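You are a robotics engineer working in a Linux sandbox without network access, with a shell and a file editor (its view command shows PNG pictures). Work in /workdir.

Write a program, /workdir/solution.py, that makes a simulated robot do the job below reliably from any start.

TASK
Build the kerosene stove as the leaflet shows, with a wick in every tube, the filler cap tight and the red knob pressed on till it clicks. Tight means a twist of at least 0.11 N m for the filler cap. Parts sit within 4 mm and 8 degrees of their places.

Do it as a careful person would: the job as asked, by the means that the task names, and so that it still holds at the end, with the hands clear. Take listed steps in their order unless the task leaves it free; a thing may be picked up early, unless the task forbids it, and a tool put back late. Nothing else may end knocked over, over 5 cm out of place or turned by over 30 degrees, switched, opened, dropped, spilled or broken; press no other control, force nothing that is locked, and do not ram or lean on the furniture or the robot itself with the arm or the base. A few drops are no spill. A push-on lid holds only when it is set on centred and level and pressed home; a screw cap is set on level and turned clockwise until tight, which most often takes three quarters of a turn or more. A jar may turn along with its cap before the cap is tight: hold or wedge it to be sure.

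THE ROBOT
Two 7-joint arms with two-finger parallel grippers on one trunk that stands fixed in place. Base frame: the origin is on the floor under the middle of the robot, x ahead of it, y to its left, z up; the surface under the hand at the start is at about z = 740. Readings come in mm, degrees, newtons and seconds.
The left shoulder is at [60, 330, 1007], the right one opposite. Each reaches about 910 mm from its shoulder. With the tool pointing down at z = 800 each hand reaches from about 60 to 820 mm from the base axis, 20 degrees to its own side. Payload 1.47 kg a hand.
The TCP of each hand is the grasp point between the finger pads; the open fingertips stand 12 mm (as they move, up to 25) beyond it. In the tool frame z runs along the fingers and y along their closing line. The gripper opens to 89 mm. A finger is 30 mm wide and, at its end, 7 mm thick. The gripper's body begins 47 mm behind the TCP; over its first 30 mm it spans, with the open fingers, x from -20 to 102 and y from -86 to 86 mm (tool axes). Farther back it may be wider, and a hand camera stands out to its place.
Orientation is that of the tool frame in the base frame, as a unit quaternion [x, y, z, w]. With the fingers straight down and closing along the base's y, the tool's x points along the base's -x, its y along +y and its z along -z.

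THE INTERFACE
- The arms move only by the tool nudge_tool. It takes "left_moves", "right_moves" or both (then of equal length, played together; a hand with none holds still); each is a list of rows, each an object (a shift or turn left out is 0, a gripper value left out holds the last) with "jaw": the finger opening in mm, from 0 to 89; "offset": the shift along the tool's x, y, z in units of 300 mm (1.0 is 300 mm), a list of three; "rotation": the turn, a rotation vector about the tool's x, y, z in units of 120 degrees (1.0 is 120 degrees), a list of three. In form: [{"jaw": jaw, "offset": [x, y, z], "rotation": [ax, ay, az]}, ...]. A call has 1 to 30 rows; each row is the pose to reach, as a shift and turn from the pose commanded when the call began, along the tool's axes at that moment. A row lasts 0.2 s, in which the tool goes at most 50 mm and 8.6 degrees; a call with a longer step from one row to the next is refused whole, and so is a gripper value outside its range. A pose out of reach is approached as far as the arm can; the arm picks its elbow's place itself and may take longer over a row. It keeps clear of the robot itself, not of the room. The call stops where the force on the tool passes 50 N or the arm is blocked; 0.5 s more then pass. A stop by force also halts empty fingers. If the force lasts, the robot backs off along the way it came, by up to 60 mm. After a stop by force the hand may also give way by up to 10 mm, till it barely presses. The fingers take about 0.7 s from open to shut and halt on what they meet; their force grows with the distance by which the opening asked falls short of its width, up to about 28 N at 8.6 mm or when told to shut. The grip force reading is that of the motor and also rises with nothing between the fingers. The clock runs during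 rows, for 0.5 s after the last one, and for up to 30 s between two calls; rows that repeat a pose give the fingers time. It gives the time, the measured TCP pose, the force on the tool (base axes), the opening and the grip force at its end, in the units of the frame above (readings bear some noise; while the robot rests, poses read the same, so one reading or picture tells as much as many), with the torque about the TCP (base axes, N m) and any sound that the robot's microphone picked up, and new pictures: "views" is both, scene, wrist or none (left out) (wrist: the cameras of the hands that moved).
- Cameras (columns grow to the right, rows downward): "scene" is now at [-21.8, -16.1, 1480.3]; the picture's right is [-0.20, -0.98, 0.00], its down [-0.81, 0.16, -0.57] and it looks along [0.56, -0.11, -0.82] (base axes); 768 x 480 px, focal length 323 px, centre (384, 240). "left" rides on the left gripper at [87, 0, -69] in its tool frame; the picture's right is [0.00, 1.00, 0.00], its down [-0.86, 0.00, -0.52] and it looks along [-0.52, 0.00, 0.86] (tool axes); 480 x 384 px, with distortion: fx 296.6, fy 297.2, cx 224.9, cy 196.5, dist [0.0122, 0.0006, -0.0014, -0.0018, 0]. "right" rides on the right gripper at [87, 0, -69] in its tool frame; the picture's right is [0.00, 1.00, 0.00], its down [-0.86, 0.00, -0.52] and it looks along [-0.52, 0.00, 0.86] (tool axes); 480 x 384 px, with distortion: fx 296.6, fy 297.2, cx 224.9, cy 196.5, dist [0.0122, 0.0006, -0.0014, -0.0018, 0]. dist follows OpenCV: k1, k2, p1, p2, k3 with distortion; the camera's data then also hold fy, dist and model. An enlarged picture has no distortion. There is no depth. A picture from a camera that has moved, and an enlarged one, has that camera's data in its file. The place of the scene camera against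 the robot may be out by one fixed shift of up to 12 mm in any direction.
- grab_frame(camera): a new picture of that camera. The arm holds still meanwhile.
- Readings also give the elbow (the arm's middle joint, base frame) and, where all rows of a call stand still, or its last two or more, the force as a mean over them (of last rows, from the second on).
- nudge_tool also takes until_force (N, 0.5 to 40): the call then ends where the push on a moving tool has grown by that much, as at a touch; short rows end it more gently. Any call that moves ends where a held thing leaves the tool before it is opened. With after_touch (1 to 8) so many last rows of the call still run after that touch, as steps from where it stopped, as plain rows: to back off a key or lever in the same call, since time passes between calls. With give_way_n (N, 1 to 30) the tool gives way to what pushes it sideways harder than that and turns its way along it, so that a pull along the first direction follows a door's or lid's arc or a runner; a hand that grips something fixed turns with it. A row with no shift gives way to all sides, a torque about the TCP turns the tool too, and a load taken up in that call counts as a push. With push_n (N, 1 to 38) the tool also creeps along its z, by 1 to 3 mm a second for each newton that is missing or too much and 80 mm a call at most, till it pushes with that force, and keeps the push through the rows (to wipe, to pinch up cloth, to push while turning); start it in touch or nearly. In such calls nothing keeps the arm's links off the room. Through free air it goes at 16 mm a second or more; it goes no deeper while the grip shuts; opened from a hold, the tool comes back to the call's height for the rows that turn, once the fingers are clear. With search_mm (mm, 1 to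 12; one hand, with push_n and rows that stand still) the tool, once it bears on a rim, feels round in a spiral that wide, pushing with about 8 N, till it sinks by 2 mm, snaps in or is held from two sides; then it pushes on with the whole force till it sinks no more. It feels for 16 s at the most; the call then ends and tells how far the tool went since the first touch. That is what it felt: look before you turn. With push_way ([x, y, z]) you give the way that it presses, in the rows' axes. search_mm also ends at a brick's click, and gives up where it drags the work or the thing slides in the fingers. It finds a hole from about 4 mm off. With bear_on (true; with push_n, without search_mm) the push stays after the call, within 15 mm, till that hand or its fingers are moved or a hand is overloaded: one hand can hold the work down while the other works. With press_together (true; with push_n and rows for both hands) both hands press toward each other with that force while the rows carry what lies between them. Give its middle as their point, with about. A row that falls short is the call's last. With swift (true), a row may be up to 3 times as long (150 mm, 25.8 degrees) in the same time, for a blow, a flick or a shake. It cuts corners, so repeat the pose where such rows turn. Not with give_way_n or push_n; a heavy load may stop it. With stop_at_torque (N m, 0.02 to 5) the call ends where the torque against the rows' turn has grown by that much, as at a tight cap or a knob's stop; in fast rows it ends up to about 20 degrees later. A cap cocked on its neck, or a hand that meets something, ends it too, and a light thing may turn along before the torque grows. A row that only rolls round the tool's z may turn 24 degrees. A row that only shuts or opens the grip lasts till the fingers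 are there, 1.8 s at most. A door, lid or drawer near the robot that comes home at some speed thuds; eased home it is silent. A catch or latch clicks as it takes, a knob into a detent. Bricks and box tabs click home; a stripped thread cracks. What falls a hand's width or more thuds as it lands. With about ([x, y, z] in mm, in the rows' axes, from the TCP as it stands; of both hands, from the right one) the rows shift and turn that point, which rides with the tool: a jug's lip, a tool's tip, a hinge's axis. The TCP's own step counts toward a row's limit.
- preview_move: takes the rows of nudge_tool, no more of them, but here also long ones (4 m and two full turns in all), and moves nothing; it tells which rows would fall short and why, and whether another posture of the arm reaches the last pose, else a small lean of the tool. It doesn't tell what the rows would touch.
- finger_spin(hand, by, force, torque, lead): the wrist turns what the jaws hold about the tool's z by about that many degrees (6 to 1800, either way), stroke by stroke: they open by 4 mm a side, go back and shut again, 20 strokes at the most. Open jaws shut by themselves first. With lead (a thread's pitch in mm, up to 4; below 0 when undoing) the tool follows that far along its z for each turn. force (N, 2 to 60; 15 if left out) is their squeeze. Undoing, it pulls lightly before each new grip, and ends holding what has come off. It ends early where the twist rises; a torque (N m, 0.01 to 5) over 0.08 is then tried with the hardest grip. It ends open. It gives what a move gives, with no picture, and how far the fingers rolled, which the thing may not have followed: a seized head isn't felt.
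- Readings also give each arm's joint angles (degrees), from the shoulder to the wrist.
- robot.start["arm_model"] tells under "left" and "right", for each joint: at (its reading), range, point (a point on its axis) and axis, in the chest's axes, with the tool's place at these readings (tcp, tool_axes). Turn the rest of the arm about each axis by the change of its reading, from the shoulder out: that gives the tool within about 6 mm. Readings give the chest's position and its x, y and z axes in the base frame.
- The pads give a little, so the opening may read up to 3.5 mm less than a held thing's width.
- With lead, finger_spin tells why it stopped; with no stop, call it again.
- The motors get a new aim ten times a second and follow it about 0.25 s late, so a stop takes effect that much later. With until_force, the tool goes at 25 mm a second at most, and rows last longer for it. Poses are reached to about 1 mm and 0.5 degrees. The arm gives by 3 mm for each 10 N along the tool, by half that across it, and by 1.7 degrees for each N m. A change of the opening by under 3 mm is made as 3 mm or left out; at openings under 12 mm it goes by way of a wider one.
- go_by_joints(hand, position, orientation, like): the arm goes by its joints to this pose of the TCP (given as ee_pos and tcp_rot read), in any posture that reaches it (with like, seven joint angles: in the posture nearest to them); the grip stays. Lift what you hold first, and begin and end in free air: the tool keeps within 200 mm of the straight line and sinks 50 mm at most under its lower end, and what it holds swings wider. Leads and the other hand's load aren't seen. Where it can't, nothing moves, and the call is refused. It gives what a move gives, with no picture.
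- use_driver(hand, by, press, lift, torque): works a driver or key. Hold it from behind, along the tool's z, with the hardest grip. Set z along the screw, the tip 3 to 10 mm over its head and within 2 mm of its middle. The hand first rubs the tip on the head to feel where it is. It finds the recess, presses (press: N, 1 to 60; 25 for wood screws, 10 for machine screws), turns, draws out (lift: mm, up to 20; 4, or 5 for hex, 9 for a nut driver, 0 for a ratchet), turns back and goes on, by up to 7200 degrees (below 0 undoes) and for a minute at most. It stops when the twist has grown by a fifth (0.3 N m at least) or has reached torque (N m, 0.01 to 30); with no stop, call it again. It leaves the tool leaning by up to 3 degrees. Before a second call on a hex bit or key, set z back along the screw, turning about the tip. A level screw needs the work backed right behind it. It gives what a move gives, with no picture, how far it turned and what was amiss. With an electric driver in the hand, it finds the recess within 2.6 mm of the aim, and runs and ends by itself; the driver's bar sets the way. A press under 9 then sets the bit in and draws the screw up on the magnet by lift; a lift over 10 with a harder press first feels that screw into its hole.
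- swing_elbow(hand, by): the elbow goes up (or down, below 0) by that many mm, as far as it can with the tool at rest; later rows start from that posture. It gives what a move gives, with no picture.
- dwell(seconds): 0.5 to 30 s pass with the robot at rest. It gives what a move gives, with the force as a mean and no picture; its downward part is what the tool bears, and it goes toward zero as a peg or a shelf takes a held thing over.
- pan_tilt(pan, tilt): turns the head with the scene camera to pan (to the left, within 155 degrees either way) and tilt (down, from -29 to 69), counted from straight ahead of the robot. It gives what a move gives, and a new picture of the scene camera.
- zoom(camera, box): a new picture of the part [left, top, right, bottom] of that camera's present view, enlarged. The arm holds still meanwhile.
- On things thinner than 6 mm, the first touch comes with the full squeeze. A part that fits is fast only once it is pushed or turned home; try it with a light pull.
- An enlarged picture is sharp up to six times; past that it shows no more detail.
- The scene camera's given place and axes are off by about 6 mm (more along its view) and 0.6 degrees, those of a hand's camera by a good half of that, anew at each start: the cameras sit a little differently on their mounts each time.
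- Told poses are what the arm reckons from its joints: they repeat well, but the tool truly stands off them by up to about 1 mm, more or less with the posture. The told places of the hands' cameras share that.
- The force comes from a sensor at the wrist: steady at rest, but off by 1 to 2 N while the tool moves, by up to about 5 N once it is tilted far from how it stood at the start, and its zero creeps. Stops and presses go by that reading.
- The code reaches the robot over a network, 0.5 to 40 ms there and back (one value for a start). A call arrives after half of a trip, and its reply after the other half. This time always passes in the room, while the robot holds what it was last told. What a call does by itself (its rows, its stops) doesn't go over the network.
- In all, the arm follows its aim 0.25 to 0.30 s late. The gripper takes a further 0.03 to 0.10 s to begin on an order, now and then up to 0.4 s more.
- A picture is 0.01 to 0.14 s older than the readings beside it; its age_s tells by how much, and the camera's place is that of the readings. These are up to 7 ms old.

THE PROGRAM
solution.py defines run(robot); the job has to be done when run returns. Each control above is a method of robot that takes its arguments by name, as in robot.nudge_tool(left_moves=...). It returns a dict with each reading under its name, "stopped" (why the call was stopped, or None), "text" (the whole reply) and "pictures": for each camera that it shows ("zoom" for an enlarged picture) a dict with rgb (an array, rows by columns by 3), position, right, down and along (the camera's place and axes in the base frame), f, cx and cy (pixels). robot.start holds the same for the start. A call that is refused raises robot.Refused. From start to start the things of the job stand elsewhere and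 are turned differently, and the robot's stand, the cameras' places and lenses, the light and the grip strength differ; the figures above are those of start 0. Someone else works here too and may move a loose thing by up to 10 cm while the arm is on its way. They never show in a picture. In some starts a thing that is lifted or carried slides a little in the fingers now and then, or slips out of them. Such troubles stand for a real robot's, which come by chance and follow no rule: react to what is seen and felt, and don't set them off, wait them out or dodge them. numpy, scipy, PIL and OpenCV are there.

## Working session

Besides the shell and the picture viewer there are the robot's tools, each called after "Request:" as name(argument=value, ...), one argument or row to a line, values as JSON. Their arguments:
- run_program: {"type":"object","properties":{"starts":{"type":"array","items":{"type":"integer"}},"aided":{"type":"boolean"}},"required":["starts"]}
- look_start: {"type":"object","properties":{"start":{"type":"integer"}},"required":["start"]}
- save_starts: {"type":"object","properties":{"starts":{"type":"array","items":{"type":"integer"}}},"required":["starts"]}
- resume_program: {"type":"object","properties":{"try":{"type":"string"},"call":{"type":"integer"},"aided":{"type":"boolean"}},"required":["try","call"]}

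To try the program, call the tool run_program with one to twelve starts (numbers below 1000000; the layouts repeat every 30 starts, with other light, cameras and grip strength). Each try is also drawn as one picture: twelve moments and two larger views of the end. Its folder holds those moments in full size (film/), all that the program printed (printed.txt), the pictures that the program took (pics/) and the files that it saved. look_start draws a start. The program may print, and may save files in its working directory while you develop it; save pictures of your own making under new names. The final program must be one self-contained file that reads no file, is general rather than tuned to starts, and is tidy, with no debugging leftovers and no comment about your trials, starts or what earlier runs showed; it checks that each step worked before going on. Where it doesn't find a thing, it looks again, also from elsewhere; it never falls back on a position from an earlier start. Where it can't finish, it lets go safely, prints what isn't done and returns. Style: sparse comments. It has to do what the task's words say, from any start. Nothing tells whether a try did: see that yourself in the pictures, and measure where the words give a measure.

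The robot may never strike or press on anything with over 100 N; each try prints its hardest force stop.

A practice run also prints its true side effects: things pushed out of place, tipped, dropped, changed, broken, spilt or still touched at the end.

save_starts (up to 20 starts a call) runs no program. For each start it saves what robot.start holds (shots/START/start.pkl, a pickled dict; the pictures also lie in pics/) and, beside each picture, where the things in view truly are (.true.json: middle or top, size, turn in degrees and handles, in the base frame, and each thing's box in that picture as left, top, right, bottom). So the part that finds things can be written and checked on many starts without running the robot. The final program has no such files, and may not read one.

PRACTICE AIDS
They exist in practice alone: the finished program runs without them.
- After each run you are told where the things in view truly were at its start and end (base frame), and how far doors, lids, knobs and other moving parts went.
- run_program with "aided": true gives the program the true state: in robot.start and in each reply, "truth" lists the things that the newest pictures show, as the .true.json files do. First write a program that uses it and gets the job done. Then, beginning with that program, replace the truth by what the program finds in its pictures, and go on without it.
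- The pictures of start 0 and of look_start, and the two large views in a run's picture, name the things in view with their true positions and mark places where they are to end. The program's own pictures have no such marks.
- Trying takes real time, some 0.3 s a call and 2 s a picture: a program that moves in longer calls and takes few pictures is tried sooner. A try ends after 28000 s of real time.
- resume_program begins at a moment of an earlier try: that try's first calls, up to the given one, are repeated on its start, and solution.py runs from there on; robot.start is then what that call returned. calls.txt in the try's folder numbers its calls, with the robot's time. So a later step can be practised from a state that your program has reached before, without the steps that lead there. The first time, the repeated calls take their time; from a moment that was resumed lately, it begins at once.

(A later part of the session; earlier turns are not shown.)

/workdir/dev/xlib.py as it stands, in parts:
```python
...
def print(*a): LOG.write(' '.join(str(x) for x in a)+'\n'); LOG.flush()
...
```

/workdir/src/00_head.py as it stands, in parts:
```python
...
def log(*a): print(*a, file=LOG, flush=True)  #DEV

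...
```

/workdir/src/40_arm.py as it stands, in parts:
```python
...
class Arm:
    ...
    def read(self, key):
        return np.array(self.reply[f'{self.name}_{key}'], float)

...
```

Request:
run_program(
  starts=[120,121,122,123,124,125,126,127],
)

```text
start 120: the program ran to its end; ended at 939 s after 575 calls; force stops 0; side effects: none; picture: runs/050_start120/film.png
truly, at the start (base frame, mm): stove tank middle [442.0, -39.0, 790.0], turned 176.0 degrees; wick middle [304.0, 354.0, 776.0], turned -91.0 degrees; wick middle [303.0, 314.0, 776.0], turned -91.0 degrees; wick middle [302.0, 274.0, 776.0], turned -91.0 degrees; wick middle [301.0, 234.0, 776.0], turned -91.0 degrees; wick middle [300.0, 194.0, 776.0], turned -91.0 degrees; wick middle [346.0, 353.0, 776.0], turned -91.0 degrees; wick middle [345.0, 313.0, 776.0], turned -91.0 degrees; wick middle [344.0, 273.0, 776.0], turned -91.0 degrees; wick middle [343.0, 233.0, 776.0], turned -91.0 degrees; wick middle [342.0, 193.0, 776.0], turned -91.0 degrees; inner sleeve middle [347.0, -324.0, 791.0], turned 99.0 degrees; outer sleeve middle [325.0, -488.0, 796.0], turned 131.0 degrees; heat shield middle [594.0, -418.0, 806.0], turned -14.0 degrees; flame spreader middle [481.0, -260.0, 762.0], turned 93.0 degrees; stove leg middle [318.0, -239.0, 818.0], turned -87.0 degrees
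truly, at the end (base frame, mm): stove tank middle [442.0, -39.0, 790.0], turned 176.0 degrees; wick middle [304.0, 354.0, 776.0], turned -91.0 degrees; wick middle [303.0, 314.0, 776.0], turned -91.0 degrees; wick middle [302.0, 274.0, 776.0], turned -91.0 degrees; wick middle [301.0, 234.0, 776.0], turned -91.0 degrees; wick middle [300.0, 194.0, 776.0], turned -91.0 degrees; wick middle [346.0, 353.0, 776.0], turned -91.0 degrees; wick middle [345.0, 313.0, 776.0], turned -91.0 degrees; wick middle [344.0, 273.0, 776.0], turned -91.0 degrees; wick middle [343.0, 233.0, 776.0], turned -91.0 degrees; wick middle [342.0, 193.0, 776.0], turned -91.0 degrees; inner sleeve middle [443.0, -39.0, 853.0], turned 134.0 degrees; outer sleeve middle [442.0, -38.0, 853.0], turned -168.0 degrees; heat shield middle [442.0, -39.0, 852.0], turned 74.0 degrees; flame spreader middle [443.0, -40.0, 901.0], turned 119.0 degrees; stove leg middle [364.0, 15.0, 864.0], turned -52.0 degrees
#### dropped outer sleeve
Trying again: dropped on purpose.
#### dropped heat shield
Trying again: dropped on purpose.
#### dropped pot ring
Trying again: dropped on purpose.
The stove is built.

start 121: the program ran to its end; ended at 812 s after 490 calls; force stops 0; side effects: none; picture: runs/050_start121/film.png
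truly, at the start (base frame, mm): stove tank middle [476.0, 62.0, 790.0], turned -81.0 degrees; wick middle [295.0, 455.0, 776.0], turned -90.0 degrees; wick middle [295.0, 415.0, 776.0], turned -90.0 degrees; wick middle [295.0, 375.0, 776.0], turned -90.0 degrees; wick middle [295.0, 335.0, 776.0], turned -90.0 degrees; wick middle [295.0, 295.0, 776.0], turned -90.0 degrees; wick middle [337.0, 455.0, 776.0], turned -90.0 degrees; wick middle [337.0, 415.0, 776.0], turned -90.0 degrees; wick middle [337.0, 375.0, 776.0], turned -90.0 degrees; wick middle [337.0, 335.0, 776.0], turned -90.0 degrees; wick middle [337.0, 295.0, 776.0], turned -90.0 degrees; inner sleeve middle [754.0, -73.0, 782.0], turned 17.0 degrees; outer sleeve middle [298.0, -350.0, 797.0], turned 171.0 degrees; heat shield middle [493.0, -308.0, 806.0], turned 175.0 degrees; flame spreader middle [463.0, -140.0, 762.0], turned -90.0 degrees; stove leg middle [300.0, -130.0, 818.0], turned -90.0 degrees
truly, at the end (base frame, mm): stove tank middle [476.0, 62.0, 790.0], turned -81.0 degrees; wick middle [295.0, 455.0, 776.0], turned -90.0 degrees; wick middle [295.0, 415.0, 776.0], turned -90.0 degrees; wick middle [295.0, 375.0, 776.0], turned -90.0 degrees; wick middle [295.0, 335.0, 776.0], turned -90.0 degrees; wick middle [295.0, 295.0, 776.0], turned -90.0 degrees; wick middle [337.0, 455.0, 776.0], turned -90.0 degrees; wick middle [337.0, 415.0, 776.0], turned -90.0 degrees; wick middle [337.0, 375.0, 776.0], turned -90.0 degrees; wick middle [337.0, 335.0, 776.0], turned -90.0 degrees; wick middle [337.0, 295.0, 776.0], turned -90.0 degrees; inner sleeve middle [476.0, 63.0, 853.0], turned 41.0 degrees; outer sleeve middle [508.0, -165.0, 807.0], turned -164.0 degrees; heat shield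 middle [493.0, -308.0, 806.0], turned 175.0 degrees; flame spreader middle [476.0, 62.0, 901.0], turned -71.0 degrees; stove leg middle [300.0, -130.0, 818.0], turned -90.0 degrees
#### dropped outer sleeve
Trying again: dropped on purpose.
Trying again: no hand can bring the outer sleeve to its place.
Trying again: no hand can bring the outer sleeve to its place.
Trying again: no hand can bring the outer sleeve to its place.
Trying again: no hand can bring the outer sleeve to its place.
Trying again: no hand can bring the outer sleeve to its place.
Trying again: no hand can bring the outer sleeve to its place.
Trying again: no hand can bring the outer sleeve to its place.
Trying again: no hand can bring the outer sleeve to its place.
Stopping: it failed again and again.
Not done: 1 x outer sleeve, 1 x heat shield, 3 x leg, 1 x pot ring.

start 122: the program ran to its end; ended at 955 s after 583 calls; force stops 0; side effects: none; picture: runs/050_start122/film.png
truly, at the start (base frame, mm): stove tank middle [528.0, 72.0, 790.0], turned -96.0 degrees; wick middle [345.0, 455.0, 776.0], turned -90.0 degrees; wick middle [345.0, 415.0, 776.0], turned -90.0 degrees; wick middle [345.0, 375.0, 776.0], turned -90.0 degrees; wick middle [345.0, 335.0, 776.0], turned -90.0 degrees; wick middle [345.0, 295.0, 776.0], turned -90.0 degrees; wick middle [387.0, 455.0, 776.0], turned -90.0 degrees; wick middle [387.0, 415.0, 776.0], turned -90.0 degrees; wick middle [387.0, 375.0, 776.0], turned -90.0 degrees; wick middle [387.0, 335.0, 776.0], turned -90.0 degrees; wick middle [387.0, 295.0, 776.0], turned -90.0 degrees; inner sleeve middle [646.0, -159.0, 791.0], turned -35.0 degrees; outer sleeve middle [415.0, -332.0, 799.0], turned -58.0 degrees; heat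 shield middle [627.0, -355.0, 804.0], turned 20.0 degrees; flame spreader middle [526.0, -144.0, 762.0], turned -98.0 degrees; stove leg middle [367.0, -110.0, 818.0], turned -98.0 degrees
truly, at the end (base frame, mm): stove tank middle [528.0, 72.0, 790.0], turned -96.0 degrees; wick middle [345.0, 455.0, 776.0], turned -90.0 degrees; wick middle [345.0, 415.0, 776.0], turned -90.0 degrees; wick middle [345.0, 375.0, 776.0], turned -90.0 degrees; wick middle [345.0, 335.0, 776.0], turned -90.0 degrees; wick middle [345.0, 295.0, 776.0], turned -90.0 degrees; wick middle [387.0, 455.0, 776.0], turned -90.0 degrees; wick middle [387.0, 415.0, 776.0], turned -90.0 degrees; wick middle [387.0, 375.0, 776.0], turned -90.0 degrees; wick middle [387.0, 335.0, 776.0], turned -90.0 degrees; wick middle [387.0, 295.0, 776.0], turned -90.0 degrees; inner sleeve middle [529.0, 72.0, 853.0], turned -11.0 degrees; outer sleeve middle [529.0, 72.0, 853.0], turned 33.0 degrees; heat shield middle [528.0, 72.0, 852.0], turned 33.0 degrees; flame spreader middle [529.0, 73.0, 901.0], turned -80.0 degrees; stove leg middle [473.0, -5.0, 864.0], turned -84.0 degrees
#### dropped outer sleeve
Trying again: dropped on purpose.
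#### dropped heat shield
Trying again: dropped on purpose.
#### dropped leg
Trying again: dropped on purpose.
#### dropped pot ring
Trying again: dropped on purpose.
The stove is built.

start 123: the program ran to its end; ended at 1372 s after 755 calls; force stops 0; side effects: none; picture: runs/050_start123/film.png
truly, at the start (base frame, mm): stove tank middle [485.0, 11.0, 790.0], turned -91.0 degrees; wick middle [302.0, 401.0, 776.0], turned -91.0 degrees; wick middle [301.0, 361.0, 776.0], turned -91.0 degrees; wick middle [300.0, 321.0, 776.0], turned -91.0 degrees; wick middle [299.0, 281.0, 776.0], turned -91.0 degrees; wick middle [298.0, 241.0, 776.0], turned -91.0 degrees; wick middle [344.0, 400.0, 776.0], turned -91.0 degrees; wick middle [343.0, 360.0, 776.0], turned -91.0 degrees; wick middle [342.0, 320.0, 776.0], turned -91.0 degrees; wick middle [341.0, 280.0, 776.0], turned -91.0 degrees; wick middle [340.0, 240.0, 776.0], turned -91.0 degrees; inner sleeve middle [608.0, -214.0, 788.0], turned 5.0 degrees; outer sleeve middle [378.0, -423.0, 799.0], turned -106.0 degrees; heat shield middle [555.0, -401.0, 804.0], turned -171.0 degrees; flame spreader middle [450.0, -228.0, 762.0], turned 137.0 degrees; stove leg middle [289.0, -176.0, 818.0], turned -93.0 degrees
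truly, at the end (base frame, mm): stove tank middle [485.0, 11.0, 790.0], turned -91.0 degrees; wick middle [302.0, 401.0, 776.0], turned -91.0 degrees; wick middle [301.0, 361.0, 776.0], turned -91.0 degrees; wick middle [300.0, 321.0, 776.0], turned -91.0 degrees; wick middle [299.0, 281.0, 776.0], turned -91.0 degrees; wick middle [298.0, 241.0, 776.0], turned -91.0 degrees; wick middle [344.0, 400.0, 776.0], turned -91.0 degrees; wick middle [343.0, 360.0, 776.0], turned -91.0 degrees; wick middle [342.0, 320.0, 776.0], turned -91.0 degrees; wick middle [341.0, 280.0, 776.0], turned -91.0 degrees; wick middle [340.0, 240.0, 776.0], turned -91.0 degrees; inner sleeve middle [485.0, 11.0, 853.0], turned 34.0 degrees; outer sleeve middle [989.0, -287.0, 798.0], turned -176.0 degrees; heat shield middle [555.0, -401.0, 804.0], turned -171.0 degrees; flame spreader middle [486.0, 11.0, 901.0], turned 160.0 degrees; stove leg middle [289.0, -177.0, 818.0], turned -93.0 degrees
#### dropped outer sleeve
Trying again: dropped on purpose.
Trying again: no hand can bring the outer sleeve to its place.
Trying again: no hand can bring the outer sleeve to its place.
Trying again: no hand can bring the outer sleeve to its place.
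Trying again: no hand can bring the outer sleeve to its place.
Trying again: no hand can bring the outer sleeve to its place.
Trying again: no hand can bring the outer sleeve to its place.
Trying again: no hand can bring the outer sleeve to its place.
Trying again: no hand can bring the outer sleeve to its place.
Stopping: it failed again and again.
Not done: 1 x outer sleeve, 1 x heat shield, 3 x leg, 1 x pot ring.

start 124: the program ran to its end; ended at 744 s after 491 calls; force stops 0; side effects: none; picture: runs/050_start124/film.png
truly, at the start (base frame, mm): stove tank middle [549.0, -61.0, 790.0], turned -91.0 degrees; wick middle [395.0, 355.0, 776.0], turned -90.0 degrees; wick middle [395.0, 315.0, 776.0], turned -90.0 degrees; wick middle [395.0, 275.0, 776.0], turned -90.0 degrees; wick middle [395.0, 235.0, 776.0], turned -90.0 degrees; wick middle [395.0, 195.0, 776.0], turned -90.0 degrees; wick middle [437.0, 355.0, 776.0], turned -90.0 degrees; wick middle [437.0, 315.0, 776.0], turned -90.0 degrees; wick middle [437.0, 275.0, 776.0], turned -90.0 degrees; wick middle [437.0, 235.0, 776.0], turned -90.0 degrees; wick middle [437.0, 195.0, 776.0], turned -90.0 degrees; inner sleeve middle [470.0, -314.0, 791.0], turned 162.0 degrees; outer sleeve middle [421.0, -488.0, 797.0], turned -137.0 degrees; heat shield middle [644.0, -413.0, 806.0], turned 175.0 degrees; flame spreader middle [563.0, -240.0, 762.0], turned -90.0 degrees; stove leg middle [400.0, -230.0, 818.0], turned -90.0 degrees
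truly, at the end (base frame, mm): stove tank middle [549.0, -61.0, 790.0], turned -91.0 degrees; wick middle [395.0, 355.0, 776.0], turned -90.0 degrees; wick middle [395.0, 315.0, 776.0], turned -90.0 degrees; wick middle [395.0, 275.0, 776.0], turned -90.0 degrees; wick middle [395.0, 235.0, 776.0], turned -90.0 degrees; wick middle [395.0, 195.0, 776.0], turned -90.0 degrees; wick middle [437.0, 355.0, 776.0], turned -90.0 degrees; wick middle [437.0, 315.0, 776.0], turned -90.0 degrees; wick middle [437.0, 275.0, 776.0], turned -90.0 degrees; wick middle [437.0, 235.0, 776.0], turned -90.0 degrees; wick middle [437.0, 195.0, 776.0], turned -90.0 degrees; inner sleeve middle [550.0, -61.0, 853.0], turned -170.0 degrees; outer sleeve middle [549.0, -62.0, 853.0], turned -55.0 degrees; heat shield middle [549.0, -61.0, 852.0], turned -142.0 degrees; flame spreader middle [550.0, -61.0, 901.0], turned -71.0 degrees; stove leg middle [500.0, -143.0, 864.0], turned -91.0 degrees
#### dropped outer sleeve
Trying again: dropped on purpose.
Trying again: the heat shield slipped out of the fingers.
Trying again: the pot ring slipped out of the fingers.
The stove is built.

start 125: the program ran to its end; ended at 976 s after 655 calls; force stops 0; side effects: none; picture: runs/050_start125/film.png
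truly, at the start (base frame, mm): stove tank middle [520.0, -51.0, 790.0], turned -93.0 degrees; wick middle [387.0, 350.0, 776.0], turned -89.0 degrees; wick middle [388.0, 310.0, 776.0], turned -89.0 degrees; wick middle [389.0, 270.0, 776.0], turned -89.0 degrees; wick middle [390.0, 230.0, 776.0], turned -89.0 degrees; wick middle [390.0, 190.0, 776.0], turned -89.0 degrees; wick middle [429.0, 351.0, 776.0], turned -89.0 degrees; wick middle [430.0, 311.0, 776.0], turned -89.0 degrees; wick middle [431.0, 271.0, 776.0], turned -89.0 degrees; wick middle [432.0, 231.0, 776.0], turned -89.0 degrees; wick middle [432.0, 191.0, 776.0], turned -89.0 degrees; inner sleeve middle [795.0, -73.0, 782.0], turned -179.0 degrees; outer sleeve middle [402.0, -456.0, 797.0], turned 95.0 degrees; heat shield middle [655.0, -431.0, 806.0], turned 6.0 degrees; flame spreader middle [563.0, -240.0, 762.0], turned -90.0 degrees; stove leg middle [400.0, -230.0, 818.0], turned -90.0 degrees
truly, at the end (base frame, mm): stove tank middle [520.0, -51.0, 790.0], turned -93.0 degrees; wick middle [387.0, 350.0, 776.0], turned -89.0 degrees; wick middle [388.0, 310.0, 776.0], turned -89.0 degrees; wick middle [389.0, 270.0, 776.0], turned -89.0 degrees; wick middle [390.0, 230.0, 776.0], turned -89.0 degrees; wick middle [390.0, 190.0, 776.0], turned -89.0 degrees; wick middle [429.0, 351.0, 776.0], turned -89.0 degrees; wick middle [430.0, 311.0, 776.0], turned -89.0 degrees; wick middle [431.0, 271.0, 776.0], turned -89.0 degrees; wick middle [432.0, 231.0, 776.0], turned -89.0 degrees; wick middle [432.0, 191.0, 776.0], turned -89.0 degrees; inner sleeve middle [521.0, -51.0, 853.0], turned 178.0 degrees; outer sleeve middle [402.0, -456.0, 797.0], turned 95.0 degrees; heat shield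 middle [655.0, -432.0, 806.0], turned 6.0 degrees; flame spreader middle [602.0, -243.0, 762.0], turned 46.0 degrees; stove leg middle [400.0, -230.0, 818.0], turned -90.0 degrees
#### dropped flame spreader
Trying again: dropped on purpose.
Trying again: the fingers met something on the way to the flame spreader.
Trying again: the fingers missed the flame spreader.
Trying again: the fingers missed the flame spreader.
Trying again: the fingers missed the flame spreader.
Trying again: the fingers missed the flame spreader.
Trying again: the fingers missed the flame spreader.
Trying again: the fingers met something on the way to the flame spreader.
Trying again: the fingers missed the flame spreader.
Stopping: it failed again and again.
Not done: 1 x flame spreader, 1 x outer sleeve, 1 x heat shield, 3 x leg, 1 x pot ring.

start 126: the program ran to its end; ended at 846 s after 488 calls; force stops 0; side effects: none; picture: runs/050_start126/film.png
truly, at the start (base frame, mm): stove tank middle [473.0, -38.0, 790.0], turned 83.0 degrees; wick middle [295.0, 355.0, 776.0], turned -90.0 degrees; wick middle [295.0, 315.0, 776.0], turned -90.0 degrees; wick middle [295.0, 275.0, 776.0], turned -90.0 degrees; wick middle [295.0, 235.0, 776.0], turned -90.0 degrees; wick middle [295.0, 195.0, 776.0], turned -90.0 degrees; wick middle [337.0, 355.0, 776.0], turned -90.0 degrees; wick middle [337.0, 315.0, 776.0], turned -90.0 degrees; wick middle [337.0, 275.0, 776.0], turned -90.0 degrees; wick middle [337.0, 235.0, 776.0], turned -90.0 degrees; wick middle [337.0, 195.0, 776.0], turned -90.0 degrees; inner sleeve middle [670.0, -224.0, 782.0], turned -69.0 degrees; outer sleeve middle [305.0, -404.0, 799.0], turned 28.0 degrees; heat shield middle [544.0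, -420.0, 806.0], turned 148.0 degrees; flame spreader middle [463.0, -240.0, 762.0], turned -90.0 degrees; stove leg middle [300.0, -230.0, 818.0], turned -90.0 degrees
truly, at the end (base frame, mm): stove tank middle [473.0, -38.0, 790.0], turned 83.0 degrees; wick middle [295.0, 355.0, 776.0], turned -90.0 degrees; wick middle [295.0, 315.0, 776.0], turned -90.0 degrees; wick middle [295.0, 275.0, 776.0], turned -90.0 degrees; wick middle [295.0, 235.0, 776.0], turned -90.0 degrees; wick middle [295.0, 195.0, 776.0], turned -90.0 degrees; wick middle [337.0, 355.0, 776.0], turned -90.0 degrees; wick middle [337.0, 315.0, 776.0], turned -90.0 degrees; wick middle [337.0, 275.0, 776.0], turned -90.0 degrees; wick middle [337.0, 235.0, 776.0], turned -90.0 degrees; wick middle [337.0, 195.0, 776.0], turned -90.0 degrees; inner sleeve middle [1019.0, -117.0, 771.0], turned -180.0 degrees; outer sleeve middle [305.0, -404.0, 799.0], turned 28.0 degrees; heat shield middle [544.0, -420.0, 806.0], turned 148.0 degrees; flame spreader middle [463.0, -240.0, 762.0], turned -90.0 degrees; stove leg middle [300.0, -230.0, 818.0], turned -90.0 degrees
#### dropped inner sleeve
Trying again: dropped on purpose.
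Trying again: no inner sleeve is to be seen.
Stopping: the inner sleeve is nowhere to be seen.
Not done: 1 x inner sleeve, 1 x flame spreader, 1 x outer sleeve, 1 x heat shield, 3 x leg, 1 x pot ring.

start 127: the program ran to its end; ended at 1397 s after 798 calls; force stops 0; side effects: stove leg0 on the floor; picture: runs/050_start127/film.png
truly, at the start (base frame, mm): stove tank middle [499.0, 51.0, 790.0], turned 7.0 degrees; wick middle [281.0, 459.0, 776.0], turned -90.0 degrees; wick middle [281.0, 419.0, 776.0], turned -90.0 degrees; wick middle [281.0, 379.0, 776.0], turned -90.0 degrees; wick middle [281.0, 339.0, 776.0], turned -90.0 degrees; wick middle [281.0, 299.0, 776.0], turned -90.0 degrees; wick middle [323.0, 459.0, 776.0], turned -90.0 degrees; wick middle [323.0, 419.0, 776.0], turned -90.0 degrees; wick middle [323.0, 379.0, 776.0], turned -90.0 degrees; wick middle [323.0, 339.0, 776.0], turned -90.0 degrees; wick middle [323.0, 299.0, 776.0], turned -90.0 degrees; inner sleeve middle [560.0, -140.0, 791.0], turned -90.0 degrees; outer sleeve middle [301.0, -226.0, 799.0], turned 111.0 degrees; heat shield middle [537.0, -300.0, 806.0], turned -54.0 degrees; flame spreader middle [463.0, -140.0, 762.0], turned -90.0 degrees; stove leg middle [300.0, -130.0, 818.0], turned -90.0 degrees
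truly, at the end (base frame, mm): stove tank middle [499.0, 51.0, 790.0], turned 7.0 degrees; wick middle [281.0, 459.0, 776.0], turned -90.0 degrees; wick middle [281.0, 419.0, 776.0], turned -90.0 degrees; wick middle [281.0, 379.0, 776.0], turned -90.0 degrees; wick middle [281.0, 339.0, 776.0], turned -90.0 degrees; wick middle [281.0, 299.0, 776.0], turned -90.0 degrees; wick middle [323.0, 459.0, 776.0], turned -90.0 degrees; wick middle [323.0, 419.0, 776.0], turned -90.0 degrees; wick middle [323.0, 379.0, 776.0], turned -90.0 degrees; wick middle [323.0, 339.0, 776.0], turned -90.0 degrees; wick middle [323.0, 299.0, 776.0], turned -90.0 degrees; inner sleeve middle [500.0, 51.0, 853.0], turned -69.0 degrees; outer sleeve middle [499.0, 52.0, 853.0], turned 33.0 degrees; heat shield middle [499.0, 51.0, 852.0], turned -17.0 degrees; flame spreader middle [500.0, 51.0, 901.0], turned -73.0 degrees; stove leg middle [587.0, 14.0, 864.0], turned -92.0 degrees
#### dropped outer sleeve
Trying again: dropped on purpose.
#### dropped leg
Trying again: dropped on purpose.
Trying again: the leg is not where it was.
Trying again: no leg is to be seen.
Stopping: the leg is nowhere to be seen.
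Not done: 1 x leg, 1 x pot ring.
```

```bash
cd /workdir; cat dev/lastscene.py | head -20; python3 dev/lastscene.py 050_start121 050_start125 050_start127 050_start123; grep -n "####\|examined\|TROUBLE\|^plan" runs/050_start12[0247]/log.txt | awk -F: '{print substr($1,15,3), $3}' | awk '/####|TROUBLE/{n=4} n>0{print; n--}' | cut -c1-130 | head -60
```

```text
import sys,glob,cv2,numpy as np
ims=[]
for r in sys.argv[1:]:
    d=sorted(glob.glob(f'/workdir/runs/{r}*'))[-1]
    im=cv2.imread(sorted(glob.glob(d+'/film/*.png'))[-1]); h,w=im.shape[:2]
    im=cv2.resize(im[int(.12*h):int(.8*h),int(.1*w):int(.85*w)],(640,360),interpolation=cv2.INTER_CUBIC)
    im=((im/255)**.8*255).astype(np.uint8); cv2.putText(im,d[-3:],(4,18),0,0.6,(0,255,255),2); ims.append(im)
ims+=[np.zeros_like(ims[0])]*(-len(ims)%2)
cv2.imwrite('/workdir/view/a.jpg',np.vstack([np.hstack(ims[i:i+2]) for i in range(0,len(ims),2)]),[cv2.IMWRITE_JPEG_QUALITY,88])
120 #### dropped outer sleeve [431.59 -89.1  933.17] tank [442.12 -38.72]
120 TROUBLE dropped on purpose 
120    examined outer sleeve q 0.09 [ 382.98 -152.25  822.99]
120    examined outer sleeve q 0.72 [ 386.82 -163.49  827.41]
120 plan outer sleeve cost 13.9 right slant 11 31 wind 39 43 open 20 level 82 stopover False cpu 94
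120 #### dropped heat shield [452.77 -62.95 933.13] tank [441.79 -39.01]
120 TROUBLE dropped on purpose 
120    examined heat shield q 0.85 [ 581.25 -388.6   806.2 ]
120 plan heat shield cost 21.5 right slant 22 22 wind 131 134 open 20 level 101 stopover False cpu 116
120 plan leg cost 1.2 right slant 4 0 wind 166 170 open 30 level 103 stopover False cpu 122
120 #### dropped pot ring [447.45  32.78 974.68] tank [441.53 -38.53]
120 TROUBLE dropped on purpose 
120    examined pot ring q 0.21 [ 442.29 -168.18  832.25]
120    examined pot ring q 0.08 [488.78 196.39 915.57]
120    examined pot ring q 0.12 [568.13 185.65 823.25]
122 #### dropped outer sleeve [505.83  -0.93 933.17] tank [528.44  71.08]
122 TROUBLE dropped on purpose 
122    examined outer sleeve q 0.70 [482.69 -53.63 829.13]
122    examined leg q 0.17 [ 484.84 -140.99  769.06]
122    examined leg q 0.72 [ 453.83 -131.33  818.65]
122 #### dropped heat shield [546.64  -2.13 932.89] tank [529.27  71.05]
122 TROUBLE dropped on purpose 
122    examined heat shield q 0.80 [ 659.6  -309.1   804.41]
122 plan heat shield cost 23.6 right slant 16 22 wind 171 177 open 20 level 101 stopover False cpu 152
122 plan leg cost 5.8 right slant 12 12 wind 133 139 open 30 level 103 stopover False cpu 157
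122 #### dropped leg [559.13  -8.09 940.17] tank [528.83  71.36]
122 TROUBLE dropped on purpose 
122    examined leg q 0.72 [ 538.55 -127.03  756.  ]
122 plan leg cost 49.3 right slant 30 60 wind 69 251 open 30 level 85 stopover False cpu 177
122 plan leg cost 4.1 right slant 0 0 wind 239 245 open 30 level 103 stopover False cpu 184
122 #### dropped pot ring [533.52 119.54 974.52] tank [529.45  70.92]
122 TROUBLE dropped on purpose 
122    examined pot ring q 0.64 [486.92 170.88 847.02]
122 plan pot ring cost 16.4 left slant 43 31 wind 328 323 open 21 level 4.5 stopover False cpu 243
124    examined red knob q 0.75 [336.97 306.42 751.43]
124 #### dropped outer sleeve [ 509.93 -171.89  934.46] tank [549.36 -61.89]
124 TROUBLE dropped on purpose 
124    examined outer sleeve q 0.65 [ 468.72 -252.11  799.39]
124 plan outer sleeve cost 6.6 right slant 0 0 wind 146 145 open 20 level 82 stopover False cpu 62
124 plan heat shield cost 22.5 right slant 31 31 wind 115 116 open 20 level 101 stopover False cpu 75
124 TROUBLE the heat shield slipped out of the fingers 
124    examined heat shield q 0.84 [ 659.75 -408.1   806.14]
124 plan heat shield cost 22.4 right slant 31 31 wind 114 116 open 20 level 101 stopover False cpu 84
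124 plan leg cost 1.1 right slant 0 0 wind 157 155 open 30 level 103 stopover False cpu 88
124 TROUBLE the pot ring slipped out of the fingers 
124    examined pot ring q 0.80 [576.36 340.91 762.36]
124 plan pot ring cost 0.1 left slant 0 0 wind 257 256 open 21 level 4.5 stopover False cpu 108
127    examined red knob q 0.73 [426.65 206.02 755.69]
127 #### dropped outer sleeve [440.54 -33.67 933.06] tank [499.14  49.86]
127 TROUBLE dropped on purpose 
127    examined outer sleeve q 0.12 [ 298.85 -144.52  808.32]
127    examined outer sleeve q 0.14 [ 305.6  -209.61  799.57]
127    examined outer sleeve q 0.27 [382.96 -86.61 901.89]
127 #### dropped leg [444.    81.9  940.28] tank [498.94  49.49]
127 TROUBLE dropped on purpose 
127 plan leg cost 4.3 right slant 1 0 wind 129 229 open 30 level 103 stopover False cpu 159
127 plan leg cost 6.1 right slant 12 12 wind 177 175 open 30 level 103 stopover False cpu 163
127 TROUBLE the leg is not where it was 
127    examined leg q 0.07 [639.64 127.39 832.8 ]
127    examined leg q 0.20 [ 441.73 -369.22  749.87]
```

View /workdir/view/a.jpg

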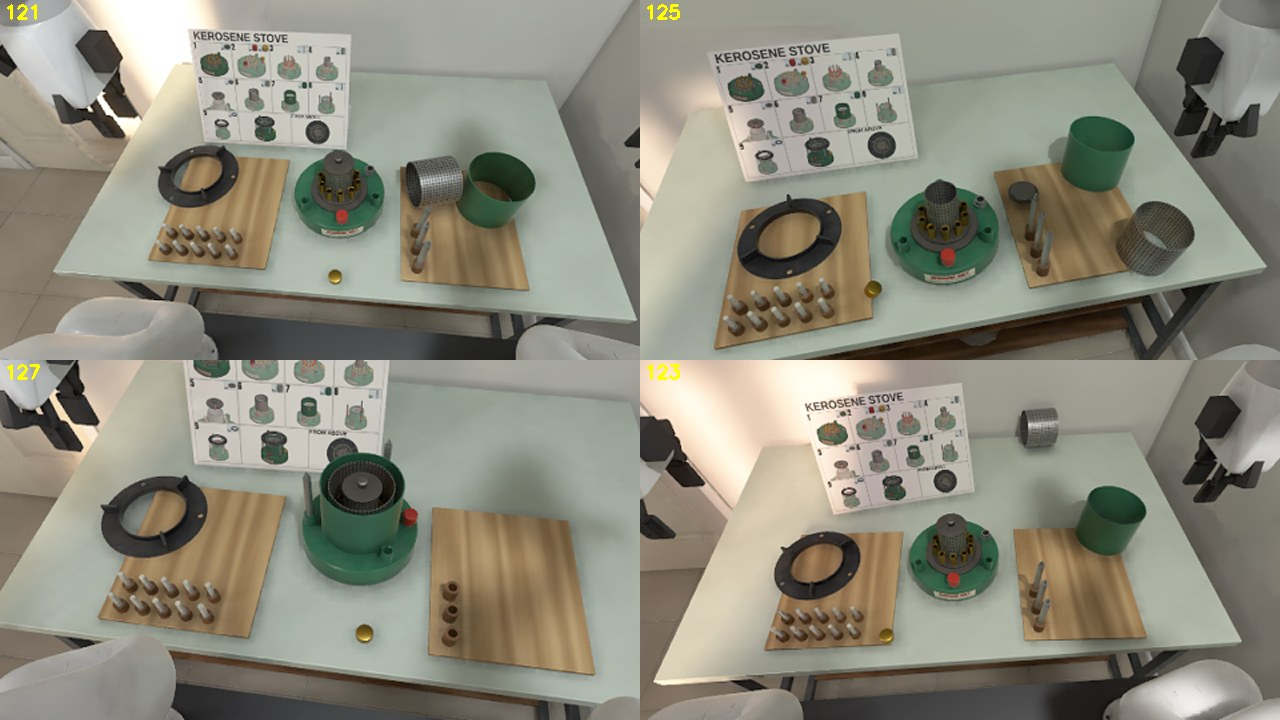

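```bash
cd /workdir; cat > dev/t79.py <<'E'
import glob,re,os,numpy as np
tot={}
for d in sorted(glob.glob('/workdir/runs/0[2345]*_start*')):
    r=os.path.basename(d)
    if not os.path.exists(d+'/log.txt') or r[:3] in('034','036','033','035','049'): continue
    L=open(d+'/log.txt').read().split('\n'); step=None; P=[]; held=False
    for l in L:
        if l.startswith('===='): step=l[5:].split(' go')[0]; P=[]; first=True
        m=re.match(r'\s+play\d+ t ([\d.]+) [lr] \[(.*?)\] .* w ([\d.]+)',l)
        if m: P.append((float(m[1]),np.array(eval('['+m[2]+']')),float(m[3])))
        m=re.match(r'\s+fit\d+ held q ([\d.]+).* d \[(.*?)\]',l)
        if m and first:
            first=False; tot[step]=tot.get(step,0)+1; dz=float(m[2].split()[2])
            if dz<-3.5: print(r,step,'slide %.0f q'%dz,m[1])
        if 'slipped out' in l and 'TROUBLE' in l:
            W={'wick':10,'leg':14,'inner sleeve':63,'outer sleeve':4.5,'heat shield':3.7,'pot ring':4.6,'flame spreader':17.7,'red knob':27,'filler cap':30}[step]
            k=len(P)-2
            while k>0 and abs(P[k-1][2]-W)<2.7: k-=1
            print(r,step,'OUT calls',len(P)-1-k,'t %.1f..%.1f'%(P[-2][0]-P[k][0],P[-1][0]-P[k][0]),'from',(P[-2][1]-P[k][1]).round(),'to',(P[-1][1]-P[k][1]).round())
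print(tot)
E
python3 dev/t79.py | cut -c1-130
```

```text
021_start101 inner sleeve slide -20 q 0.45
021_start85 flame spreader OUT calls 2 t 1.6..3.3 from [-1. -0. 43.] to [ -1.  -0. 147.]
021_start85 outer sleeve slide -5 q 0.71
021_start85 heat shield slide -7 q 0.80
021_start85 pot ring slide -4 q 0.45
021_start86 pot ring slide -5 q 0.52
021_start87 heat shield slide -5 q 0.76
021_start89 outer sleeve slide -4 q 0.62
022_start114 heat shield OUT calls 1 t 0.0..1.6 from [0. 0. 0.] to [ 0. -0. 45.]
022_start117 flame spreader slide -5 q 0.52
022_start117 pot ring slide -4 q 0.42
022_start120 flame spreader slide -4 q 0.64
022_start121 wick slide -8 q 0.64
022_start122 filler cap slide -4 q 0.62
022_start122 pot ring slide -5 q 0.47
022_start129 filler cap OUT calls 2 t 1.6..4.0 from [ 0.  0. 46.] to [ 63. -52. 126.]
022_start131 pot ring slide -10 q 0.47
023_start126 wick slide -5 q 0.48
023_start128 wick slide -4 q 0.44
023_start128 pot ring OUT calls 2 t 1.5..4.8 from [-0.  0. 45.] to [-16. -64. 220.]
023_start130 wick OUT calls 2 t 1.6..4.7 from [-1.  0. 40.] to [ 49. -89. 107.]
023_start130 wick OUT calls 2 t 1.6..6.8 from [ 0. -0. 40.] to [  53. -223.  148.]
023_start132 inner sleeve slide -6 q 0.50
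023_start132 heat shield OUT calls 1 t 0.0..1.5 from [0. 0. 0.] to [ 0. -0. 45.]
023_start132 heat shield slide -11 q 0.85
023_start132 pot ring slide -4 q 0.70
024_start134 red knob OUT calls 3 t 2.7..6.2 from [-1.  1. 44.] to [-1.  1. 97.]
024_start134 wick OUT calls 1 t 0.0..2.9 from [0. 0. 0.] to [-0. -0. 40.]
024_start134 wick OUT calls 1 t 0.0..2.8 from [0. 0. 0.] to [-0.  0. 40.]
024_start134 wick OUT calls 2 t 1.6..6.0 from [ 0.  0. 40.] to [ 31. -36. 106.]
024_start134 outer sleeve slide -8 q 0.72
024_start134 heat shield OUT calls 2 t 1.6..6.3 from [ 1.  0. 45.] to [-16.  93. 184.]
024_start134 leg OUT calls 2 t 1.7..6.3 from [-0.  0. 52.] to [  1.   0. 191.]
024_start135 red knob OUT calls 2 t 1.7..7.0 from [-0.  0. 45.] to [  -7. -198.  110.]
024_start135 filler cap OUT calls 2 t 1.6..5.7 from [ 0. -0. 45.] to [  5.  -4. 126.]
024_start135 wick OUT calls 2 t 1.6..5.6 from [-1.  0. 40.] to [ 13. -18. 127.]
024_start135 wick OUT calls 2 t 1.6..7.0 from [-0. -0. 41.] to [  88. -139.  108.]
024_start135 wick OUT calls 1 t 0.0..2.8 from [0. 0. 0.] to [ 0. -0. 37.]
024_start135 outer sleeve slide -7 q 0.73
024_start135 leg OUT calls 2 t 1.8..7.5 from [-0. -1. 52.] to [ 34.  92. 192.]
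024_start136 red knob OUT calls 1 t 0.0..3.3 from [0. 0. 0.] to [ 0.  0. 45.]
024_start136 filler cap OUT calls 1 t 0.0..3.0 from [0. 0. 0.] to [ 0. -0. 41.]
024_start136 wick OUT calls 2 t 1.6..5.8 from [-0.  0. 40.] to [ -0.  -0. 101.]
024_start136 leg OUT calls 2 t 1.8..6.3 from [-0.  0. 52.] to [49. 73. 91.]
024_start137 filler cap OUT calls 2 t 1.5..5.6 from [ 0.  0. 45.] to [  0.  -0. 126.]
024_start137 wick OUT calls 1 t 0.0..2.9 from [0. 0. 0.] to [ 0. -0. 41.]
024_start137 wick OUT calls 2 t 1.6..6.2 from [ 0.  0. 41.] to [ 12. -21. 127.]
024_start137 wick OUT calls 2 t 1.5..5.7 from [ 0. -0. 40.] to [  0.  -0. 142.]
024_start137 inner sleeve OUT calls 2 t 1.6..5.0 from [ 0.  0. 46.] to [  0.   0. 134.]
024_start137 heat shield OUT calls 1 t 0.0..2.9 from [0. 0. 0.] to [ 0. -0. 45.]
024_start137 leg OUT calls 2 t 1.7..6.4 from [-0. -0. 51.] to [63. 62. 90.]
024_start138 leg OUT calls 2 t 1.7..5.1 from [-0. -0. 52.] to [-0.  0. 76.]
024_start138 leg OUT calls 2 t 1.8..6.4 from [ 0. -0. 52.] to [ -0.  -0. 192.]
024_start138 leg OUT calls 2 t 1.8..6.4 from [ 0. -1. 53.] to [70. 55. 92.]
024_start139 red knob OUT calls 2 t 1.6..6.2 from [-1.  1. 45.] to [ 61. -39. 131.]
024_start139 wick OUT calls 2 t 1.6..5.0 from [-1.  0. 41.] to [-0.  0. 85.]
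024_start139 wick OUT calls 2 t 1.6..6.0 from [ 0.  1. 40.] to [  7. -23. 127.]
024_start139 wick OUT calls 1 t 0.0..3.0 from [0. 0. 0.] to [-0.  0. 40.]
024_start139 inner sleeve OUT calls 2 t 1.6..7.0 from [ 0.  0. 45.] to [-81.  54. 161.]
024_start139 outer sleeve OUT calls 2 t 1.6..5.4 from [-0. -0. 46.] to [  0.  -1. 181.]
024_start139 outer sleeve slide -7 q 0.70
024_start139 leg OUT calls 2 t 1.7..6.5 from [ 0.  0. 52.] to [ 0.  1. 91.]
024_start139 pot ring OUT calls 2 t 1.5..4.1 from [ 0. -1. 46.] to [-1. -1. 70.]
024_start139 pot ring slide -4 q 0.70
025_start140 wick OUT calls 3 t 5.5..8.4 from [ 73. -96. 128.] to [ 148. -191.  128.]
025_start140 wick OUT calls 3 t 5.8..8.8 from [ 106. -165.  127.] to [ 172. -268.  128.]
025_start140 wick OUT calls 3 t 6.1..9.1 from [  86. -193.  128.] to [ 133. -300.  128.]
025_start140 wick OUT calls 3 t 6.3..9.3 from [  66. -158.  107.] to [ 113. -271.  107.]
025_start140 leg OUT calls 3 t 5.2..8.3 from [ 15.  19. 191.] to [ 90. 109. 191.]
025_start140 leg OUT calls 4 t 6.1..9.1 from [  6.   4. 190.] to [ 89.  82. 190.]
025_start140 leg OUT calls 3 t 5.6..8.7 from [ 60.  45. 190.] to [158. 120. 190.]
025_start141 wick OUT calls 3 t 5.7..8.6 from [  50. -133.  127.] to [  91. -244.  127.]
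025_start141 wick OUT calls 4 t 7.3..10.2 from [ 117. -208.  107.] to [ 151. -270.  107.]
025_start141 leg OUT calls 3 t 4.7..7.9 from [ -1.  -0. 191.] to [ 64.  70. 192.]
025_start141 leg OUT calls 3 t 5.0..8.2 from [  4.   4. 190.] to [ 80.  86. 190.]
025_start141 leg OUT calls 3 t 4.5..7.4 from [  1.   0. 185.] to [ 46.  50. 191.]
025_start141 leg OUT calls 3 t 4.5..7.4 from [ -0.   0. 186.] to [ 50.  54. 191.]
025_start141 leg OUT calls 3 t 5.0..7.9 from [ -0.  -0. 191.] to [ 75.  66. 192.]
025_start141 leg OUT calls 3 t 5.1..8.0 from [  4.   3. 191.] to [ 89.  77. 191.]
025_start141 leg OUT calls 3 t 5.3..8.2 from [  9.  22. 191.] to [ 60. 128. 191.]
025_start143 wick OUT calls 3 t 4.9..7.8 from [ 82. -86. 127.] to [ 164. -170.  126.]
025_start143 wick OUT calls 3 t 5.6..8.6 from [ 104. -107.  127.] to [ 191. -194.  127.]
025_start143 wick OUT calls 3 t 6.4..9.5 from [  93. -127.  127.] to [ 164. -225.  128.]
025_start143 wick OUT calls 3 t 6.1..9.0 from [ 110. -215.  107.] to [ 155. -300.  108.]
025_start143 wick OUT calls 3 t 6.6..9.6 from [ 155. -238.  107.] to [ 195. -298.  107.]
025_start143 wick slide -15 q 0.60
026_start170 wick OUT calls 2 t 1.5..5.5 from [-0. -0. 40.] to [  68. -181.  107.]
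026_start170 leg slide -20 q 0.74
026_start170 pot ring OUT calls 2 t 1.5..3.3 from [-0. -0. 45.] to [ -1.  -0. 151.]
026_start170 pot ring OUT calls 1 t 0.0..5.5 from [0. 0. 0.] to [   2. -129.    0.]
026_start170 pot ring OUT calls 2 t 1.5..4.5 from [ 0.  0. 45.] to [ -2.   1. 225.]
026_start170 pot ring OUT calls 1 t 0.0..1.6 from [0. 0. 0.] to [-0.  0. 44.]
026_start173 leg slide -4 q 0.71
026_start173 pot ring slide -5 q 0.68
028_start144 pot ring slide -4 q 0.75
028_start145 inner sleeve slide -5 q 0.55
028_start145 pot ring slide -4 q 0.71
028_start146 pot ring slide -5 q 0.68
028_start147 pot ring slide -5 q 0.72
028_start149 pot ring slide -5 q 0.71
028_start151 pot ring slide -7 q 0.71
028_start152 flame spreader OUT calls 1 t 0.0..1.6 from [0. 0. 0.] to [-1. -0. 44.]
028_start152 heat shield slide -17 q 0.81
028_start159 flame spreader OUT calls 2 t 1.5..3.6 from [-0.  0. 45.] to [ -0.  -0. 173.]
028_start159 leg slide -5 q 0.64
028_start159 leg OUT calls 1 t 0.0..1.6 from [0. 0. 0.] to [-0. -1. 45.]
029_start155 pot ring slide -4 q 0.70
029_start159 leg slide -18 q 0.65
029_start174 pot ring slide -4 q 0.69
029_start189 pot ring slide -5 q 0.73
030_start156 pot ring slide -4 q 0.69
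030_start157 heat shield slide -7 q 0.78
030_start157 leg slide -10 q 0.72
030_start157 pot ring OUT calls 2 t 1.8..6.9 from [ 0.  0. 45.] to [ -10. -201.  225.]
030_start157 pot ring OUT calls 1 t 0.0..1.8 from [0. 0. 0.] to [ 0.  0. 46.]
030_start158 pot ring slide -5 q 0.64
030_start160 pot ring slide -5 q 0.68
030_start162 pot ring OUT calls 1 t 0.0..1.7 from [0. 0. 0.] to [ 0.  0. 45.]
030_start163 pot ring slide -5 q 0.64
031_start161 outer sleeve slide -6 q 0.68
031_start165 wick OUT calls 2 t 1.5..5.6 from [-0.  0. 40.] to [  37. -134.  147.]
031_start169 pot ring slide -5 q 0.70
031_start175 wick slide -5 q 0.55
031_start175 outer sleeve slide -6 q 0.65
031_start176 flame spreader slide -10 q 0.55
031_start176 pot ring slide -5 q 0.67
031_start177 pot ring slide -4 q 0.70
031_start179 pot ring slide -4 q 0.70
031_start180 pot ring slide -4 q 0.69
032_start165 wick OUT calls 1 t 0.0..1.5 from [0. 0. 0.] to [-0. -0. 40.]
032_start181 pot ring slide -5 q 0.71
032_start182 filler cap slide -5 q 0.64
032_start182 heat shield slide -12 q 0.79
032_start184 heat shield slide -4 q 0.82
032_start186 inner sleeve slide -15 q 0.62
032_start186 outer sleeve slide -4 q 0.77
032_start187 inner sleeve OUT calls 1 t 0.0..3.1 from [0. 0. 0.] to [ 231. -509. -219.]
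032_start188 wick OUT calls 2 t 1.5..6.9 from [ 0.  0. 41.] to [  97. -260.  147.]
037_start190 outer sleeve slide -7 q 0.77
037_start193 outer sleeve slide -6 q 0.73
037_start198 pot ring slide -6 q 0.70
037_start199 inner sleeve slide -6 q 0.50
038_start204 red knob slide -7 q 0.63
038_start204 wick OUT calls 2 t 1.6..6.9 from [ 0. -1. 41.] to [  25. -278.  148.]
038_start205 heat shield slide -6 q 0.79
038_start206 outer sleeve slide -5 q 0.70
038_start206 pot ring slide -4 q 0.68
038_start209 inner sleeve slide -5 q 0.60
038_start209 pot ring OUT calls 2 t 1.8..3.9 from [ 0. -0. 45.] to [ -0.   0. 199.]
038_start209 pot ring OUT calls 1 t 0.0..1.5 from [0. 0. 0.] to [ 0.  0. 46.]
041_start210 pot ring slide -7 q 0.70
041_start211 pot ring slide -5 q 0.72
041_start212 heat shield slide -7 q 0.79
041_start214 pot ring slide -7 q 0.74
041_start217 leg slide -14 q 0.69
041_start219 heat shield slide -6 q 0.85
042_start219 wick OUT calls 2 t 1.6..5.5 from [-0.  0. 40.] to [ 132. -165.  106.]
042_start219 pot ring slide -13 q 0.75
042_start225 heat shield slide -5 q 0.75
042_start249 heat shield slide -5 q 0.82
044_start237 pot ring slide -4 q 0.71
044_start240 heat shield slide -6 q 0.81
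044_start242 pot ring slide -5 q 0.69
044_start243 pot ring slide -4 q 0.72
044_start246 pot ring slide -23 q 0.66
044_start246 pot ring OUT calls 4 t 11.7..15.3 from [ -71. -367.  232.] to [ -94. -346.  230.]
045_start239 wick OUT calls 2 t 1.6..6.4 from [-0.  0. 40.] to [  78. -239.  126.]
046_start120 pot ring slide -5 q 0.72
046_start123 wick OUT calls 2 t 1.6..6.1 from [-0. -0. 40.] to [  99. -219.  108.]
046_start123 outer sleeve slide -6 q 0.71
046_start124 wick OUT calls 2 t 1.6..4.8 from [ 0.  0. 41.] to [  49. -100.  107.]
046_start124 flame spreader OUT calls 2 t 1.6..3.4 from [ 0.  0. 45.] to [ -0.   0. 154.]
046_start124 pot ring OUT calls 2 t 1.5..3.3 from [ 0.  0. 45.] to [ -0.   0. 160.]
046_start127 wick OUT calls 2 t 1.6..6.1 from [ 0. -0. 41.] to [ 114. -202.  107.]
050_start122 pot ring slide -10 q 0.73
050_start124 heat shield OUT calls 1 t 0.0..1.6 from [0. 0. 0.] to [-0. -0. 45.]
050_start124 pot ring OUT calls 2 t 1.6..3.2 from [ 0.  0. 46.] to [ -1.   0. 145.]
{'filler cap': 141, 'red knob': 150, 'wick': 1397, 'inner sleeve': 139, 'flame spreader': 136, 'outer sleeve': 142, 'heat shield':
```

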